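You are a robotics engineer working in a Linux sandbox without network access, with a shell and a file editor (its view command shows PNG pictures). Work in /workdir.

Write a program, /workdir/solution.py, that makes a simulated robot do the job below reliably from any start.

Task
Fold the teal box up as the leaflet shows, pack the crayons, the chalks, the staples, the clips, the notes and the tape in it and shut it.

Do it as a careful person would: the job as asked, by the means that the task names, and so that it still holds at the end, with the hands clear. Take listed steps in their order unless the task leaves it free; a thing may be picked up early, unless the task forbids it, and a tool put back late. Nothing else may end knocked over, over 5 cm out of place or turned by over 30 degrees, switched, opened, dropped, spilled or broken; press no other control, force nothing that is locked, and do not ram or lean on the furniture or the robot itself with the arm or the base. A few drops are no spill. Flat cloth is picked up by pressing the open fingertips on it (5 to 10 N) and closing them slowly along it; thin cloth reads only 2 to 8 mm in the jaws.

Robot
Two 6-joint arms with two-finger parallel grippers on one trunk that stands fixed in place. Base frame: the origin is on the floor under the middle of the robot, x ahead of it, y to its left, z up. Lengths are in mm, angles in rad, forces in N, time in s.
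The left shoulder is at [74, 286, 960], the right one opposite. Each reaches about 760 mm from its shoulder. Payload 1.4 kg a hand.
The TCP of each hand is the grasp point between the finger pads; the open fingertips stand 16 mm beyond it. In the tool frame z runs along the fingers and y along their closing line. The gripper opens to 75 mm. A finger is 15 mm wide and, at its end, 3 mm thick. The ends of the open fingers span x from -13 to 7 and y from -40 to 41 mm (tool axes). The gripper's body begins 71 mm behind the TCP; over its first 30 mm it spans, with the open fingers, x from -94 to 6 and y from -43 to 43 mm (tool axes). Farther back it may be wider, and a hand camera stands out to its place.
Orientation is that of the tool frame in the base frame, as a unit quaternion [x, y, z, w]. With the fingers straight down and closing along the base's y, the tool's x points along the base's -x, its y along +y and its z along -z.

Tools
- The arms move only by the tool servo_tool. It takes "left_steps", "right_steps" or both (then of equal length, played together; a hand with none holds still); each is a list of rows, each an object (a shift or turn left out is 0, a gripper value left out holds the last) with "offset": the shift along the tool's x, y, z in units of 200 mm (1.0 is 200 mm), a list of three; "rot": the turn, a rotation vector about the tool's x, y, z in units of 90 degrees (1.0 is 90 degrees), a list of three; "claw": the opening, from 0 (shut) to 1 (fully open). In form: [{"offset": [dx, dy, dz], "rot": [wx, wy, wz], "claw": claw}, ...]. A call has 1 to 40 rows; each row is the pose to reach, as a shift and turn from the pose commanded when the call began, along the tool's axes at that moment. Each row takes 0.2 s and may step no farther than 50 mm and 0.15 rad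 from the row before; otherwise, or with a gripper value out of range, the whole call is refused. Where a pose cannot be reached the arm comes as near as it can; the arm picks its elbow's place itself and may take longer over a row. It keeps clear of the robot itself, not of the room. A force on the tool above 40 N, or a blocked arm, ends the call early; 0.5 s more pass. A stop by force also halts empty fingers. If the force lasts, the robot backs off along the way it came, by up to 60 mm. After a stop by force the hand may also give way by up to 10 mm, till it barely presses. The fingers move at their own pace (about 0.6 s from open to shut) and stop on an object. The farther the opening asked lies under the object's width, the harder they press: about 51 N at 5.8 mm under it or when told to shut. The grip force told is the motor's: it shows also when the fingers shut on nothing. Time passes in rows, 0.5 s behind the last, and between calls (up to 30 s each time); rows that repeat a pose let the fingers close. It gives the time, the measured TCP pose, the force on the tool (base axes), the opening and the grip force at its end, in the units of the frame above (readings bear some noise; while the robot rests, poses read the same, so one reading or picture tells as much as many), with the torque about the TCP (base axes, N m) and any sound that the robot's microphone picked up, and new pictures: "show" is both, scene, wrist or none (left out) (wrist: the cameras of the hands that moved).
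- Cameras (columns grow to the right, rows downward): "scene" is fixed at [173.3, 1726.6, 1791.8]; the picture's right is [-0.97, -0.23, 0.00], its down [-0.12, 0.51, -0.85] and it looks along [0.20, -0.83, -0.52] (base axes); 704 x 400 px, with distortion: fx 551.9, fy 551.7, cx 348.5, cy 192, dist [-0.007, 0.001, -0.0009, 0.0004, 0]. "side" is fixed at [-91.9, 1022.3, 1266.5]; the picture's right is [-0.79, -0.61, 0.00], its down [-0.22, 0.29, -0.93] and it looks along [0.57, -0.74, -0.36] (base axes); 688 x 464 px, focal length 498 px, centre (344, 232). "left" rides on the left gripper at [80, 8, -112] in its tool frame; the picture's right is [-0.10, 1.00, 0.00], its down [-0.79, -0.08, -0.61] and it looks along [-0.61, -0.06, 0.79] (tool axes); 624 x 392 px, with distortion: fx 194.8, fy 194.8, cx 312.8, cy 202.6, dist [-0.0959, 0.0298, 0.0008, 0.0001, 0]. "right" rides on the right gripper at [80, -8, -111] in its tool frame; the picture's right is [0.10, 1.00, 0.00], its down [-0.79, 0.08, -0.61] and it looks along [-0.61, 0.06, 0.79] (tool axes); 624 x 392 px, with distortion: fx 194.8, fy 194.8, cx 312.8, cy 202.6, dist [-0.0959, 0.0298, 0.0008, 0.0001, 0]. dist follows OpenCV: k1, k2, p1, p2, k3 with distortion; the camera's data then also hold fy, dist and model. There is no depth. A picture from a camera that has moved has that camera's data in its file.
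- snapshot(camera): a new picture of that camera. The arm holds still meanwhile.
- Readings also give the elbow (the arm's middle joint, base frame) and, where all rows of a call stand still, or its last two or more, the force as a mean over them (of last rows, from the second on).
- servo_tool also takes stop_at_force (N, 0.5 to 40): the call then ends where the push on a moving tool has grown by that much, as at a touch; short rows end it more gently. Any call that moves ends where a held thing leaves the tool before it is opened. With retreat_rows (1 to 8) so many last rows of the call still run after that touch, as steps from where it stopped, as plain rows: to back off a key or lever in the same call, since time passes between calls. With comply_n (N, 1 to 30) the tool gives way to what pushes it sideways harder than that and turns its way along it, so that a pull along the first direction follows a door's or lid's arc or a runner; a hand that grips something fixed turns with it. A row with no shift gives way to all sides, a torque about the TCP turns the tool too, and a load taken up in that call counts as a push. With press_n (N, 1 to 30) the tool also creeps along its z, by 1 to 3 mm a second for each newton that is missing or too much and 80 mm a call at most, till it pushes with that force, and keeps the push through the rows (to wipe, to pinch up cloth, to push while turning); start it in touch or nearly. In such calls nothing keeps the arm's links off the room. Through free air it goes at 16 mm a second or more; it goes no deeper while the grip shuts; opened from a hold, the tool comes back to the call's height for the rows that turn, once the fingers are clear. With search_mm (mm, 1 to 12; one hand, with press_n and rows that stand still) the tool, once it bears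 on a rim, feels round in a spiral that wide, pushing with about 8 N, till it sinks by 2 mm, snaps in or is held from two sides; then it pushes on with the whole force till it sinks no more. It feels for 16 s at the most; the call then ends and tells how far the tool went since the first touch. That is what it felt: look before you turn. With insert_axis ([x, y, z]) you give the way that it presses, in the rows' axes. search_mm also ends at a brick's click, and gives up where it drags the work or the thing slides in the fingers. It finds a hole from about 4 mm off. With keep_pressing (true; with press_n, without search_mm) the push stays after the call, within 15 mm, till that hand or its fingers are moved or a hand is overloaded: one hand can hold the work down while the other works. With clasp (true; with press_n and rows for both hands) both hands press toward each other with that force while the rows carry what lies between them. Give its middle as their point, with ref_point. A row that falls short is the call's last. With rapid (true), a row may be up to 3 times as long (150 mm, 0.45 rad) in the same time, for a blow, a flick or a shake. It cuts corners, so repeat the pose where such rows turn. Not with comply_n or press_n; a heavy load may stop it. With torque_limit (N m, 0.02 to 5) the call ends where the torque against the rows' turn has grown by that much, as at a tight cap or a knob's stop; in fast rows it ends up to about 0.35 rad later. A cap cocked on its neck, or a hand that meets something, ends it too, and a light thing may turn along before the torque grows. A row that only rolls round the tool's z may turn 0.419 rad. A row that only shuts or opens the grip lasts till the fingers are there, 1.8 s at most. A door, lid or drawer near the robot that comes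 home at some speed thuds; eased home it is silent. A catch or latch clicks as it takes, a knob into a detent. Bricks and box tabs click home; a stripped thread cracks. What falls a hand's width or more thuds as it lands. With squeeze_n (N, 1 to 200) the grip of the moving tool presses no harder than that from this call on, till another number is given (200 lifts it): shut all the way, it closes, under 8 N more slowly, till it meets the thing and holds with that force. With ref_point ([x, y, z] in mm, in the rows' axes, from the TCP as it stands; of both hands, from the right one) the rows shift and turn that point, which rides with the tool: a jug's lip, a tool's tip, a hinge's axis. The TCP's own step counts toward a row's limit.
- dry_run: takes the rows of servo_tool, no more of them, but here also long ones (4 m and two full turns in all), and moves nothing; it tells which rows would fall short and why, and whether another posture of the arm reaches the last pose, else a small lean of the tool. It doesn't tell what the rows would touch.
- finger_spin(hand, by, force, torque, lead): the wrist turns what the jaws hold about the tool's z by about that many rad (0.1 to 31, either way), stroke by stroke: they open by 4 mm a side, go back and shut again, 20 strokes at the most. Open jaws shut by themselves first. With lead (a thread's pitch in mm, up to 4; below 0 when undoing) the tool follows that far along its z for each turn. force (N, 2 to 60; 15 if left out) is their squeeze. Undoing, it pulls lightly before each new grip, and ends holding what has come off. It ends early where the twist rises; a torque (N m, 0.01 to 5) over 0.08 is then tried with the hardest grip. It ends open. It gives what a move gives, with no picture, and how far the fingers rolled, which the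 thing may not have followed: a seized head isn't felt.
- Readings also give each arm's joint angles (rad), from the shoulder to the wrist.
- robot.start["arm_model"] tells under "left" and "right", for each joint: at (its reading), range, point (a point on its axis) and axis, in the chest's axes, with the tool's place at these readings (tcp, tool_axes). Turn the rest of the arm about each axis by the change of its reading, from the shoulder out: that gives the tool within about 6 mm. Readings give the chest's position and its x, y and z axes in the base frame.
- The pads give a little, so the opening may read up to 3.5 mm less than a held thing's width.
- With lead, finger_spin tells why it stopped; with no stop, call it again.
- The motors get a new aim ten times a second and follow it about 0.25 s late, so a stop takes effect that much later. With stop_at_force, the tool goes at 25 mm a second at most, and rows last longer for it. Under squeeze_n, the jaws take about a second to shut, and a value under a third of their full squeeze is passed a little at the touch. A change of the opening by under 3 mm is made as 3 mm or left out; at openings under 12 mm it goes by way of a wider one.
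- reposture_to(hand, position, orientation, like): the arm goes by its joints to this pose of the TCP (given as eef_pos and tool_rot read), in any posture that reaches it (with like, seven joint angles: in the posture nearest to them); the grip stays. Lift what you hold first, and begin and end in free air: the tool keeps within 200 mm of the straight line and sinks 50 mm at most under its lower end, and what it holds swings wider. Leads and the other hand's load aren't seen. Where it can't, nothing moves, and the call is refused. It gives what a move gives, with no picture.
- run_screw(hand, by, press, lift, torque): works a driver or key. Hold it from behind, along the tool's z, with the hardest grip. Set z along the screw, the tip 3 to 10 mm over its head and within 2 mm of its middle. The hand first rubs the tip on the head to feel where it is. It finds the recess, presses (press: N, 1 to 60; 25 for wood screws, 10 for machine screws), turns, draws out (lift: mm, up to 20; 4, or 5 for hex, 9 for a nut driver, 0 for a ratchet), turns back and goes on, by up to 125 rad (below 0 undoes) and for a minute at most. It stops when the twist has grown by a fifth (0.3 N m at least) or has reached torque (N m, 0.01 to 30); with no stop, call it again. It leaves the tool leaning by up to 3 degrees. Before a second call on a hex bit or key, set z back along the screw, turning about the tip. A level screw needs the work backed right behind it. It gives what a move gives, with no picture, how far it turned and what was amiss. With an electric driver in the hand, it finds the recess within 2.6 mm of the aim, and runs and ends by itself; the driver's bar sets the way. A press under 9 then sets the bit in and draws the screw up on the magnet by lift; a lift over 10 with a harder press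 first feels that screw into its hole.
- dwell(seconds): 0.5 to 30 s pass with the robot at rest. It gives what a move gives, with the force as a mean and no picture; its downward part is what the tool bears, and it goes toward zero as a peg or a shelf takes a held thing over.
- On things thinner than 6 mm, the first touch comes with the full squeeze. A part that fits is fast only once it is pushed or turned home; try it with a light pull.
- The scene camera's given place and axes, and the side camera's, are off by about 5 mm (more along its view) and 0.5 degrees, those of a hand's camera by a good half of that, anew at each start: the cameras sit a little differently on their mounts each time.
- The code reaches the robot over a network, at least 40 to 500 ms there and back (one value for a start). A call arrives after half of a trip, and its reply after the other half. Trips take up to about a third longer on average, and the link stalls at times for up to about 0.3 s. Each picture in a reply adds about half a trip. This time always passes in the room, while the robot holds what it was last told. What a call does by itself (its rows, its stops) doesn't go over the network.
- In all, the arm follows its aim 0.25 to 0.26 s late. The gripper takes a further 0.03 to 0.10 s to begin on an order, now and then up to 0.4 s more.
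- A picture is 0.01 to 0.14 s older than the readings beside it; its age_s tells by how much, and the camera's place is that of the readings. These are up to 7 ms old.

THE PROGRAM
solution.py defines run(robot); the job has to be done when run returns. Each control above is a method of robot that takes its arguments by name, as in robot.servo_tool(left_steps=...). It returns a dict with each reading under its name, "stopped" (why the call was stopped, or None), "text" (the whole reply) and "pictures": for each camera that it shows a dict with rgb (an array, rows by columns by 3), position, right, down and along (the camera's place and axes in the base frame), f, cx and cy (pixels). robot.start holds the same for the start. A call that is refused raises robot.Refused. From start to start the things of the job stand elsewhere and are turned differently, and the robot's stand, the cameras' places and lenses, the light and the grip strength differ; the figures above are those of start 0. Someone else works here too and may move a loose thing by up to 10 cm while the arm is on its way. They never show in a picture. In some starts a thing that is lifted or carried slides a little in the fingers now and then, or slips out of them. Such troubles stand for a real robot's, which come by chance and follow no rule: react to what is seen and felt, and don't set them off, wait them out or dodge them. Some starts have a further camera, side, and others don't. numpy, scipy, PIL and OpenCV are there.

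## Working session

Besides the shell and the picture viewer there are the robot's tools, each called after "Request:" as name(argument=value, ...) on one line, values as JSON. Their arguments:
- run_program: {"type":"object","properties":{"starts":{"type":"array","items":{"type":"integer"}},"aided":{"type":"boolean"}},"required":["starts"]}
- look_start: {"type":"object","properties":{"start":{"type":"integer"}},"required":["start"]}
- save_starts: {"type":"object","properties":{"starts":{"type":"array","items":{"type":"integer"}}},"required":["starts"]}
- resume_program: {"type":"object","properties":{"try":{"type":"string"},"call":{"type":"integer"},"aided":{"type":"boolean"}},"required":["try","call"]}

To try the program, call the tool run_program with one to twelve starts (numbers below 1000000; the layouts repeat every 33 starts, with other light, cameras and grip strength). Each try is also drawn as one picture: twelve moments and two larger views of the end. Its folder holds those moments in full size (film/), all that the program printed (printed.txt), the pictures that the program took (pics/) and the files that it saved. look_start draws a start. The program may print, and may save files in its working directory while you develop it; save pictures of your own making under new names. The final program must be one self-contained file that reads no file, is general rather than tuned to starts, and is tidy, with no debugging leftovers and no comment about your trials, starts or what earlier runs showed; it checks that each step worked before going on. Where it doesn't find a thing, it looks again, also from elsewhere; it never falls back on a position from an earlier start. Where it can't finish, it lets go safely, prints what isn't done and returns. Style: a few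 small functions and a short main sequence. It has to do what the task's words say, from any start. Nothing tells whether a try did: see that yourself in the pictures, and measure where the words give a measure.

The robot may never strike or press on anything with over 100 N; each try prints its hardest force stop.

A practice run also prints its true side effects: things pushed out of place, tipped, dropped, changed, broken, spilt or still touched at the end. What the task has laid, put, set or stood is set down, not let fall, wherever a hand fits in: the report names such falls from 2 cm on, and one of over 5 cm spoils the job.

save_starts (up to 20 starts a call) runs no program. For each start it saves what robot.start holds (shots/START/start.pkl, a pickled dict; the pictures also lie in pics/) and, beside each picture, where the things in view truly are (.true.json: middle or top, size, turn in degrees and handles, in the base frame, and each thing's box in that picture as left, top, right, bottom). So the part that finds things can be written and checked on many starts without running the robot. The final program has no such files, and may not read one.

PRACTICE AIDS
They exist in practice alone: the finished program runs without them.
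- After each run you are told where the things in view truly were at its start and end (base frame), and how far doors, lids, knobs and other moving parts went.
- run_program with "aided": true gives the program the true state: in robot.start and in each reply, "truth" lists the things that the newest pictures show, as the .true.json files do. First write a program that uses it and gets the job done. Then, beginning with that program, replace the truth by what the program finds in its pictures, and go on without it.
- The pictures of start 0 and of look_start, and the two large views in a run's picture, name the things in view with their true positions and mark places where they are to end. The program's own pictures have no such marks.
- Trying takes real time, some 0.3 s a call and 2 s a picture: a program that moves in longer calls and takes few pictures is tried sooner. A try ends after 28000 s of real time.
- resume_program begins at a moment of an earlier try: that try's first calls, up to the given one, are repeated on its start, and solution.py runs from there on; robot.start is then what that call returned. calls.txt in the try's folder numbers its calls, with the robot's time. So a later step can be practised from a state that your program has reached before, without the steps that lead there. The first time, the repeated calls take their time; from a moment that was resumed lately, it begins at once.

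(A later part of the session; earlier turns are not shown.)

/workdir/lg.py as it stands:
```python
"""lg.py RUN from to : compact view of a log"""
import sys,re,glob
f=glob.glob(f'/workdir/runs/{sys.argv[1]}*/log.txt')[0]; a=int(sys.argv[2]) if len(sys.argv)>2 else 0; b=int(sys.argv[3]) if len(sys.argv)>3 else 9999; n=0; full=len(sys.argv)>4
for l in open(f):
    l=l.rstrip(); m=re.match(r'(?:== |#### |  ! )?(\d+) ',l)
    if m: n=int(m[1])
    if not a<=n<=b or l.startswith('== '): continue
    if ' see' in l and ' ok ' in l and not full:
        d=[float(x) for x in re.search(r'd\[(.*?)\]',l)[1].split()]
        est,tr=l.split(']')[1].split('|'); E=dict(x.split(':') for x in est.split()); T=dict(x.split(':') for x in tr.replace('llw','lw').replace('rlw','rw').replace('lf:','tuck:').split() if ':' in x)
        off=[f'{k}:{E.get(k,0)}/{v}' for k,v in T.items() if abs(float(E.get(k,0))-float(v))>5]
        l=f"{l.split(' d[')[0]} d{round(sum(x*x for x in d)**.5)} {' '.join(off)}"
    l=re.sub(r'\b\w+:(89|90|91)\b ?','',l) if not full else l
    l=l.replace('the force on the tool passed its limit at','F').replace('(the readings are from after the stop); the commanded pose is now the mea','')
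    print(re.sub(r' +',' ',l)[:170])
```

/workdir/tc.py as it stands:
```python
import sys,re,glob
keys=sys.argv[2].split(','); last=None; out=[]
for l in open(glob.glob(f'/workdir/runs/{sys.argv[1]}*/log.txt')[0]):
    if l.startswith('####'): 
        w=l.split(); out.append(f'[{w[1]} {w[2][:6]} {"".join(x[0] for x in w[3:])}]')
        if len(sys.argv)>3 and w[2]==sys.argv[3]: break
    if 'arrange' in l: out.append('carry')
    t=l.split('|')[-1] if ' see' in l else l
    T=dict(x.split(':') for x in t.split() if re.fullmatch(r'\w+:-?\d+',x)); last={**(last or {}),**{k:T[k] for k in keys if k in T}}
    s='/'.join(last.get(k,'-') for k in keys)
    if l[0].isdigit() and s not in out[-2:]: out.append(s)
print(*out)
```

```bash
cd /workdir; grep -h "stopped in\|left the" runs/087*/log.txt | cut -c1-260 | head -20; echo; python3 lg.py 087_start8 794 885 full | grep -v "^ *evidence" | cut -c1-200 | head -50; echo; python3 lg.py 087_start8 1026 1065 full | cut -c1-200
```

```text
  ! 300 ['stopped in row 6 (left hand): the held thing left the tool; the commanded pose is now the measured one']
  ! 424 ['stopped in row 4 (left hand): the held thing left the tool; the commanded pose is now the measured one']
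  ! 99 ['stopped in row 11 (left hand): the force on the tool passed its limit at 40 N (the readings are from after the stop); the commanded pose is now the me']
  ! 174 ['stopped in row 3 (left hand): the force on the tool passed its limit at 40 N (the readings are from after the stop); the commanded pose is now the mea']
  ! 292 ['stopped in row 3 (left hand): the force on the tool passed its limit at 46 N (the readings are from after the stop); the commanded pose is now the mea']
  ! 321 ['stopped in row 4 (left hand): the held thing left the tool; the commanded pose is now the measured one']
  ! 389 ['stopped in row 4 (left hand): the held thing left the tool; the commanded pose is now the measured one']
  ! 437 ['stopped in row 14 (left hand): the force on the tool passed its limit at 43 N (the readings are from after the stop); the commanded pose is now the me']
  ! 189 ['stopped in row 6 (left hand): the held thing left the tool; the commanded pose is now the measured one']
  ! 208 ['stopped in row 12 (left hand): the held thing left the tool; the commanded pose is now the measured one']
  ! 226 ['stopped in row 3 (left hand): the force on the tool passed its limit at 40 N (the readings are from after the stop); the commanded pose is now the mea']
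  ! 471 ['stopped in row 16 (right hand): the arm was blocked (hand on something outside); the commanded pose is now the measured one']
  ! 551 ['stopped in row 6 (left hand): the held thing left the tool; the commanded pose is now the measured one']
  ! 130 ['stopped in row 7 (left hand): the force on the tool passed its limit at 40 N (the readings are from after the stop); the commanded pose is now the mea']
  ! 920 ['heard: thud', 'stopped in row 6 (right hand): the held thing left the tool; the commanded pose is now the measured one']

794 seel ok 0.93/0.01 d[1.4 0.2 1.5] fw:90 wt:90 iw:90 tuck:66 rs:90 rfe:90 rbe:80 rw:103 ls:90 lfe:90 lbe:77 lw:103 | lf:67 rlw:103 llw:103 rbe:82 lbe:77 box 207,205,742
#### 794 raise_wall back wall
 left arrange 867 -> [247. 255. -15.] [28.]
797 seel ok 0.68/0.01 d[-5.3 2.4 3.8] fw:90 wt:90 iw:90 tuck:65 rs:90 rfe:90 rbe:80 rw:103 ls:90 lfe:90 lbe:78 lw:103 | rbe:82 rs:90 rlw:103 rfe:90 wt:89 iw:90 box 207,20
804 seel ok 0.73/0.01 d[-9.6 2.9 -1.4] fw:90 wt:90 iw:90 tuck:64 rs:90 rfe:90 rbe:80 rw:103 ls:90 lfe:90 lbe:76 lw:104 | rbe:79 rs:92 rfe:90 rlw:103 wt:89 iw:90 fw:89 box
 left choose 46
807 seel ok 0.78/0.02 d[6.5 8.9 4.4] fw:90 wt:90 iw:90 tuck:65 rs:90 rfe:90 rbe:80 rw:103 ls:90 lfe:90 lbe:78 lw:105 | rs:92 rfe:90 wt:89 rbe:79 iw:90 fw:89 lfe:90 box 25
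812 tip l [110.2 93. 45.7] F [ 1.4 -1.8 8.5] o 2.2 rs:89 rbe:80 rfe:90 iw:90 wt:89 fw:89 bw:20 rlw:103 box 279,338,776 -12 t25
817 seel ok 0.91/0.02 d[ 9.1 -1.4 -10.6] fw:90 wt:90 iw:90 bw:2 tuck:65 rs:90 rfe:90 rbe:80 rw:103 ls:90 lfe:90 lbe:78 lw:105 | lbe:79 ls:92 llw:103 lfe:90 wt:89 bw:3 iw:
820 seel ok 0.80/0.03 d[ 0.1 -3. 2.7] fw:90 wt:90 iw:90 bw:2 tuck:63 rs:90 rfe:90 rbe:80 rw:104 ls:90 lfe:90 lbe:77 lw:103 | lf:66 llw:103 rlw:103 lbe:79 bw:3 rbe:79 ls:9
 left choose 39
823 seel ok 0.82/0.02 d[3.4 4.4 9.5] fw:90 wt:90 iw:90 bw:2 tuck:64 rs:90 rfe:90 rbe:80 rw:104 ls:90 lfe:90 lbe:79 lw:103 | rs:92 rfe:90 rbe:79 wt:89 iw:90 fw:89 bw:3 lfe
828 tip l [103.5 75.6 53.3] F [-0.2 -4.6 7. ] o 2.0 rs:89 rbe:81 rfe:90 iw:91 wt:88 fw:89 bw:26 rlw:103 box 280,323,787 -12 t33
833 seel ok 0.93/0.01 d[ 12.8 2.3 -11.1] fw:90 wt:90 iw:90 bw:6 tuck:64 rs:90 rfe:90 rbe:81 rw:104 ls:90 lfe:90 lbe:79 lw:103 | lbe:82 ls:89 llw:103 lfe:90 wt:88 bw:6 iw:
836 seel ok 0.81/0.02 d[-2.2 -1.1 2.7] fw:90 wt:90 iw:90 bw:6 tuck:63 rs:90 rfe:90 rbe:81 rw:104 ls:90 lfe:90 lbe:79 lw:102 | lf:66 rlw:103 llw:103 bw:6 lbe:82 rbe:82 rs:
 left choose 50
839 seel ok 0.83/0.02 d[2.3 4.3 9.5] fw:90 wt:90 iw:90 bw:6 tuck:63 rs:90 rfe:90 rbe:81 rw:104 ls:90 lfe:90 lbe:81 lw:102 | rs:91 rfe:90 rbe:82 wt:88 iw:91 fw:89 bw:6 lfe
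844 tip l [101.3 80.4 61. ] F [-2.1 -1. 9.6] o 2.0 rs:89 rbe:86 rfe:90 iw:91 wt:88 fw:89 bw:52 rlw:103 box 288,333,799 -11 t51
849 seel ok 0.95/0.01 d[ 7.1 8.3 -9.6] fw:90 wt:90 iw:90 bw:14 tuck:62 rs:90 rfe:90 rbe:82 rw:105 ls:90 lfe:90 lbe:82 lw:104 | ls:89 wt:88 lfe:90 lbe:83 iw:91 fw:89 llw:1
852 seel ok 0.83/0.02 d[-5.2 1.3 2. ] fw:90 wt:90 iw:90 bw:15 tuck:63 rs:90 rfe:90 rbe:82 rw:104 ls:90 lfe:90 lbe:81 lw:103 | lf:66 lid:-2 rlw:103 llw:103 bw:16 rbe:82 lb
 left arrange 81 -> [322. 150. 15.] [58.]
855 seel ok 0.91/0.01 d[ 0.2 -1.7 6.5] fw:90 wt:90 iw:90 bw:15 tuck:63 rs:90 rfe:90 rbe:82 rw:104 ls:90 lfe:90 lbe:82 lw:103 | rs:90 rfe:90 rbe:82 wt:88 iw:91 fw:89 bw:16
862 seel ok 0.88/0.02 d[-2.4 2. 1.1] fw:90 wt:90 iw:90 bw:16 tuck:63 rs:90 rfe:90 rbe:82 rw:104 ls:90 lfe:90 lbe:82 lw:102 | rs:90 rfe:90 rbe:82 wt:88 iw:91 fw:89 bw:16 r
 left choose 58
865 seel ok 0.85/0.02 d[-0.5 1.7 0.8] fw:90 wt:90 iw:90 bw:16 tuck:63 rs:90 rfe:90 rbe:82 rw:104 ls:90 lfe:90 lbe:82 lw:103 | rs:90 rbe:82 rfe:90 wt:88 iw:91 fw:89 bw:16 
870 tip l [101.7 74.8 48.1] F [-2.2 -2. 8.8] o 2.0 rs:89 rbe:89 rfe:90 rlw:103 bw:80 iw:91 wt:88 fw:89 box 312,213,816 14 t80
875 seel BAD 0.78/0.06 d[0. 0. 0.] fw:90 wt:90 iw:90 bw:34 tuck:63 rs:90 rfe:90 rbe:82 rw:104 ls:90 lfe:90 lbe:82 lw:104 | lf:66 llw:103 lbe:84 rlw:103 bw:34 ls:89 rbe:84
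878 seel ok 0.83/0.04 d[ 4.4 1.9 -5.8] fw:90 wt:90 iw:90 bw:31 tuck:63 rs:90 rfe:90 rbe:82 rw:104 ls:90 lfe:90 lbe:82 lw:101 | wt:88 ls:89 lfe:90 llw:103 lbe:84 iw:91 fw:
881 seel ok 0.87/0.02 d[-6.9 5.5 -2.7] fw:90 wt:90 iw:90 bw:35 tuck:64 rs:90 rfe:90 rbe:82 rw:104 ls:90 lfe:90 lbe:81 lw:103 | lf:66 rlw:103 rbe:84 llw:103 bw:34 rs:89 lb
#### 881 pack_all
#### 881 pack crayons
 left arrange 137 -> [322. 45. 0.] [ 0. 0. 0. 0. 4. 4. 19.]
884 seel ok 0.89/0.02 d[ 0.2 -4.8 6.3] fw:90 wt:90 iw:90 bw:34 tuck:64 rs:90 rfe:90 rbe:83 rw:104 ls:90 lfe:90 lbe:82 lw:103 | rs:89 rbe:84 rfe:90 wt:88 iw:91 fw:89 rlw:1

#### 1026 shut_lid
 left choose 22
#### 1027 lower_lid
 right choose hold [ 3.1 -70.6 27.6] [-0.3 0.9 -0.4] hands 91 walls 12 room 0.36
1030 seer ok 0.87/0.03 d[-4.9 3.2 -2.4] fw:90 wt:90 iw:90 bw:34 tuck:64 rs:90 rfe:90 rbe:85 rw:104 ls:90 lfe:90 lbe:85 lw:104 | wt:88 fw:89 iw:91 rfe:90 lfe:90 rs:89 lf:6
1038 iron [ 2.9 -3.2 4. ] l [ 2.9 30.4 68.2] F [ 0.2 3. 15.1] o 69.6 wt:88 fw:91 lid:66 iw:91 lf:67 bw:91 lfe:91 rfe:90 box 326,44,741 -1 t0
1042 tuck [-1. -2.4 10.1] r [ 2.1 -68.9 60.7] F [ -0.5 -13.6 2.9] o 48.2 lf:83 wt:88 lid:76 fw:90 iw:91 bw:88 rfe:90 lfe:90 box 326,44,741 -1 t0
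1044 tuck [-1. -0.8 17.4] r [ 2.1 -67.3 57. ] F [ -3.5 -15.2 6.2] o 48.8 lf:74 wt:88 lid:80 fw:90 iw:91 bw:87 rfe:90 lfe:90 box 326,45,741 -1 t0
1046 tuck [2.4 1.2 8.5] r [ 5.5 -66.3 41.1] F [ -1. -10.1 2.1] o 48.6 lf:51 wt:88 fw:90 iw:91 lid:84 bw:91 rfe:90 lfe:90 box 326,46,741 0 t0
1048 tuck [1.3 0. 4.3] r [ 4.4 -83.5 38. ] F [-2.6 1.1 1.9] o 48.0 lf:46 wt:88 fw:89 lid:84 iw:91 bw:91 rfe:90 lfe:90 box 326,46,741 0 t0
1051 home l [ 3.6 26.7 53.7] F [ 1.7 8.8 28.4] o 69.2 lid:88 bw:91 lf:2 wt:88 rbe:90 lbe:90 iw:91 rlw:103 box 326,46,741 0 t0
1058 seer BAD 0.70/0.07 d[ 0. 0. -0.] fw:90 wt:90 iw:90 bw:30 lid:78 tuck:66 rs:90 rfe:90 rbe:84 rw:104 ls:90 lfe:90 lbe:85 lw:104 | lf:25 lid:52 llw:103 rlw:103 wt:88 iw
1061 seer ok 0.70/0.03 d[ 9.8 -1.5 0.1] fw:90 wt:90 iw:90 bw:55 lid:44 tuck:65 rs:90 rfe:90 rbe:86 rw:101 ls:90 lfe:90 lbe:87 lw:104 | lf:25 lid:52 llw:103 wt:88 rlw:103 
 evidence 48 by 23
1064 seer BAD 0.68/0.09 d[-0. 0. 0.] fw:90 wt:90 iw:90 bw:55 lid:45 tuck:64 rs:90 rfe:90 rbe:87 rw:102 ls:90 lfe:90 lbe:87 lw:103 | lf:25 llw:103 lid:52 ls:89 wt:88 lfe:9
```

```bash
cd /workdir; ls runs | tail -12; cat runs/087_start0/calls.txt | sed -n '296,312p' | cut -c1-220; tail -2 runs/087_start8/calls.txt | cut -c1-200; cat ed.py
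```

```text
086_start1
086_start2
086_start8
087_start0
087_start1
087_start2
087_start3
087_start5
087_start8
088_start1
088_start2
088_start8
296 709.0 s servo_tool
297 709.1 s snapshot
298 710.6 s servo_tool
299 710.7 s snapshot
300 713.4 s servo_tool
301 714.7 s servo_tool
302 716.6 s servo_tool
303 717.9 s servo_tool
304 719.7 s servo_tool
305 720.6 s reposture_to
306 721.5 s reposture_to
307 723.8 s servo_tool
308 726.5 s servo_tool
309 727.6 s dwell
310 727.8 s snapshot
311 733.6 s servo_tool
312 734.7 s dwell
1207 3341.2 s reposture_to
1208 3345.5 s servo_tool
def sub(f,a,b,n=1):
    f='/workdir/src/'+f; s=open(f).read(); assert s.count(a)>=1,(f,a); assert n==0 or s.count(a)==1,('many',a); open(f,'w').write(s.replace(a,b))
def swap(f,start,end,new):
    f='/workdir/src/'+f; s=open(f).read(); a=s.index(start); b=s.index(end,a+1) if end else len(s); open(f,'w').write(s[:a]+new+s[b:])
```

```bash
cd /workdir; for s in 0 2 3 5 8; do echo "start $s"; python3 tc.py 087_start$s ls,rs,lfe,rfe,fw,wt fold_back | cut -c1-2200; done
```

```text
start 0
[0 get_be ] -/-/-/-/-/- [46 fold_s ] [46 crease ls] -/-/-/-/-/- 54/-/-/-/-/- 23/-/-/-/-/- 125/-/-/-/-/- 64/-/-/-/-/- [80 crease ls] carry 64/-/-/-/-/- 139/-/-9/-/-/- 148/-/-27/-/-/- 87/-/-11/-/-/- 135/-/-10/-/-/- 163/-/-79/-/-/- 97/-/-45/-/-/- [130 crease rs] 97/52/-45/-/-/- 97/22/-45/-/-/- 97/123/-45/-/-/- 97/63/-45/-/-/- 97/138/-45/-6/-/- 97/147/-45/-26/-/- 97/86/-45/-9/-/- 97/143/-45/-21/-/- 97/161/-45/-73/-/- 97/96/-45/-41/-/- 97/96/-44/-41/-/- [204 fold_f ] [204 fold_e lfe] carry 97/96/-44/-41/-/- 97/95/-44/-41/-/- 82/95/148/-41/-/- 83/95/78/-41/-/- [232 fold_e rfe] carry 83/95/78/-41/-/- 88/95/78/-41/-/- 88/95/78/-40/-/- 88/89/78/155/-/- 88/88/78/81/-/- [260 raise_ fw] carry 88/88/78/81/-/- 89/88/78/81/-/- 89/88/86/88/71/-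 89/88/86/83/33/- 84/88/77/83/33/- [286 lock_w ] [286 roll_f ] 84/88/77/83/33/- 82/88/99/111/92/34 82/86/100/103/91/65 82/90/90/91/91/97 [300 recove ] 82/90/87/87/51/54 [325 roll_f ] 90/90/87/87/51/54 90/90/89/89/75/54 90/90/88/88/65/53 90/90/89/89/77/37 90/89/88/87/62/33 90/89/88/86/51/48 90/89/87/86/51/48 [355 roll_f ] 90/89/87/85/45/52 90/88/88/87/61/52 90/88/89/88/76/39 90/85/88/86/64/30 90/85/88/83/51/43 89/85/87/83/51/43 [383 roll_f ] 89/86/86/83/46/81 89/86/82/81/24/86 89/88/90/90/4/117 89/88/78/81/4/76 89/88/78/81/25/60 86/88/78/81/25/60 [409 roll_f ] 86/87/83/84/45/73 86/87/78/81/28/73 86/87/78/81/4/99 [424 recove ] 86/87/78/81/14/60 [437 recove ]
start 2
[0 get_be ] -/-/-/-/-/- [46 fold_s ] [46 crease ls] -/-/-/-/-/- 53/-/-/-/-/- 22/-/-/-/-/- 124/-/-/-/-/- 64/-/-/-/-/- [80 crease ls] 137/-/-5/-/-/- 148/-/-28/-/-/- 86/-/-9/-/-/- 139/-/-13/-/-/- 149/-/-33/-/-/- 89/-/-15/-/-/- [120 crease rs] 89/51/-15/-/-/- 89/22/-15/-/-/- 89/123/-15/-/-/- 89/62/-15/-/-/- 89/139/-15/-9/-/- 89/149/-15/-29/-/- 89/87/-15/-12/-/- 89/140/-15/-15/-/- 89/161/-15/-74/-/- 89/96/-15/-41/-/- [203 fold_f ] [203 fold_e lfe] carry 89/96/-15/-41/-/- 80/96/144/-41/-/- 80/96/75/-41/-/- [231 fold_e rfe] carry 80/96/75/-41/-/- 81/96/75/-41/-/- 81/89/75/157/-/- 81/89/75/81/-/- [260 raise_ fw] carry 81/89/75/81/-/- 81/89/84/88/70/- 81/90/84/86/34/- 78/90/75/86/34/- [286 lock_w ] [286 roll_f ] 78/90/75/86/34/- 78/90/95/110/92/26 84/90/100/105/91/64 90/90/93/93/91/98 90/91/93/91/90/98 90/91/93/90/90/73 90/91/90/90/90/80 90/91/90/90/89/80 90/91/90/90/89/86 [322 fold_b ]
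start 3
[0 get_be ] -/-/-/-/-/- [46 fold_s ] [46 crease ls] -/-/-/-/-/- 53/-/-/-/-/- 24/-/-/-/-/- 123/-/-/-/-/- 64/-/-/-/-/- [80 crease ls] 139/-/-10/-/-/- 147/-/-26/-/-/- 87/-/-9/-/-/- 141/-/-16/-/-/- 150/-/-37/-/-/- 90/-/-18/-/-/- [120 crease rs] 90/53/-18/-/-/- 90/24/-18/-/-/- 90/119/-18/-/-/- 89/63/-18/-/-/- 89/139/-18/-9/-/- 89/148/-18/-28/-/- 89/87/-18/-10/-/- 89/140/-18/-15/-/- 89/150/-18/-34/-/- 89/89/-18/-16/-/- [194 fold_f ] [194 fold_e lfe] carry 89/89/-18/-16/-/- 90/89/-18/-16/-/- 78/89/144/-16/-/- 78/89/77/-16/-/- [222 fold_e rfe] carry 78/89/77/-16/-/- 79/89/77/-16/-/- 79/84/77/153/-/- 79/84/77/82/-/- [250 raise_ fw] carry 79/84/77/82/-/- 79/84/85/87/72/- 79/85/77/81/36/- 78/85/77/81/36/- [276 lock_w ] [276 roll_f ] 78/85/77/81/36/- 78/85/114/134/94/18 78/85/119/132/95/58 80/85/121/126/95/62 82/82/121/124/94/67 [292 recove ] 84/84/83/83/53/38 [305 roll_f ] 84/84/83/86/70/42 84/84/83/82/49/44 82/84/83/83/53/39 82/83/83/84/62/41 [321 recove ] 82/83/83/82/53/33 82/83/81/82/53/33 [346 roll_f ] 80/83/81/86/72/43 80/83/81/82/54/46 80/82/81/83/56/39 79/82/81/85/66/40 79/82/81/90/90/13 79/82/81/82/54/36 79/82/80/82/54/36 [373 roll_f ] 81/83/80/96/91/51 81/83/80/82/52/42 80/83/80/82/54/37 80/82/80/84/64/38 [389 recove ] 80/82/80/82/53/32 [414 roll_f ] 79/82/80/86/74/40 79/82/80/82/53/43 79/82/80/82/56/37 79/82/80/85/67/38 79/82/80/88/82/24 [437 recove ] 79/82/79/82/54/26 [512 recove ]
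start 5
[0 get_be ] -/-/-/-/-/- [46 fold_s ] [46 crease ls] -/-/-/-/-/- 53/-/-/-/-/- 22/-/-/-/-/- 122/-/-/-/-/- 62/-/-/-/-/- [80 crease ls] 139/-/-9/-/-/- 145/-/-19/-/-/- 85/-/-5/-/-/- 139/-/-11/-/-/- 142/-/-16/-/-/- 86/-/-7/-/-/- 140/-/-12/-/-/- 144/-/-20/-/-/- 87/-/-8/-/-/- 137/-/-10/-/-/- 142/-/-16/-/-/- 87/-/-10/-/-/- 137/-/-10/-/-/- 143/-/-20/-/-/- 87/-/-10/-/-/- 138/-/-12/-/-/- [189 recove ] 87/-/-10/-/-/- 136/-/-12/-/-/- [208 recove ] 88/-/-12/-/-/- [218 crease rs] [226 recove ] 88/-/-12/-/-/- 88/-/-12/1/-/- 87/-/-12/1/-/- 87/3/-12/1/-/- 87/54/-12/1/-/- 87/23/-12/1/-/- 87/124/-12/1/-/- 87/65/-12/1/-/- 87/135/-12/-2/-/- 87/146/-12/-22/-/- 87/85/-12/-5/-/- 87/137/-12/-8/-/- 87/148/-12/-28/-/- 87/88/-12/-12/-/- [367 fold_f ] [367 fold_e lfe] carry 87/88/-12/-12/-/- 86/88/-12/-12/-/- 78/88/144/-12/-/- 78/88/75/-12/-/- [395 fold_e rfe] carry 78/88/75/-12/-/- 78/89/75/-12/-/- 78/80/75/146/-/- 78/80/75/76/-/- [427 raise_ fw] carry 78/80/75/76/-/- 80/80/86/85/72/- 81/80/75/85/35/- 81/78/75/76/35/- [454 lock_w ] [454 roll_f ] carry 81/78/75/76/35/- 81/81/75/75/35/- [471 recove ] 81/81/75/75/34/- [484 roll_f ] 81/81/75/147/100/17 81/72/75/146/102/52 81/71/75/144/103/55 81/73/75/146/102/57 81/75/75/147/100/65 82/82/86/86/49/52 [511 roll_f ] 82/82/86/88/82/62 82/85/86/86/68/53 82/85/86/86/61/52 82/85/86/88/80/51 82/78/86/89/88/16 84/78/86/86/49/44 [537 roll_f ] 84/78/86/86/77/57 84/83/86/86/72/50 84/83/86/86/59/49 [551 recove ] 84/83/86/86/48/49 [567 roll_f ] 85/83/86/86/48/49 85/83/88/88/82/61 86/85/88/87/70/50 86/85/88/86/65/49 86/85/88/89/84/48 86/79/88/89/88/15 86/79/88/86/49/47 86/79/86/86/49/47 [594 recove ]
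start 8
[0 get_be ] -/-/-/-/-/- [46 fold_s ] [46 crease ls] -/-/-/-/-/- 55/-/-/-/-/- 25/-/-/-/-/- 120/-/-/-/-/- 65/-/-/-/-/- [89 crease ls] 135/-/-1/-/-/- 162/-/-79/-/-/- 95/-/-44/-/-/- [112 crease rs] carry 95/-/-44/-/-/- 95/-/-44/-/1/- 95/-/-44/1/1/- [130 recove ] 95/5/-44/1/1/- 95/60/-44/1/1/- 95/35/-44/1/1/- 94/35/-44/1/1/- 94/125/-44/1/1/- 94/67/-44/1/1/- 94/138/-44/-7/1/- 94/152/-44/-41/1/- 94/89/-44/-21/1/- [192 fold_f ] [192 fold_e lfe] carry 94/89/-44/-21/1/- 85/89/143/-21/1/- 85/89/78/-21/1/- [223 fold_e rfe] carry 85/89/78/-21/1/- 85/84/78/142/1/- 85/84/78/77/1/- [255 raise_ fw] carry 85/84/78/77/1/- 85/81/78/77/1/- 85/78/86/84/70/- 85/80/77/76/35/- 82/80/77/76/35/- [281 lock_w ] [281 roll_f ] 82/80/77/76/35/- 82/79/117/104/93/22 82/83/107/107/92/65 82/90/90/90/90/98 82/90/90/90/90/97 82/90/90/90/90/74 [301 recove ] 82/90/90/90/90/78 90/90/90/90/90/78 [314 roll_f ] 90/90/90/90/90/79 90/90/90/90/90/80 90/90/90/90/90/81 90/90/90/90/89/81 90/90/90/90/89/89 [346 fold_b ]
```

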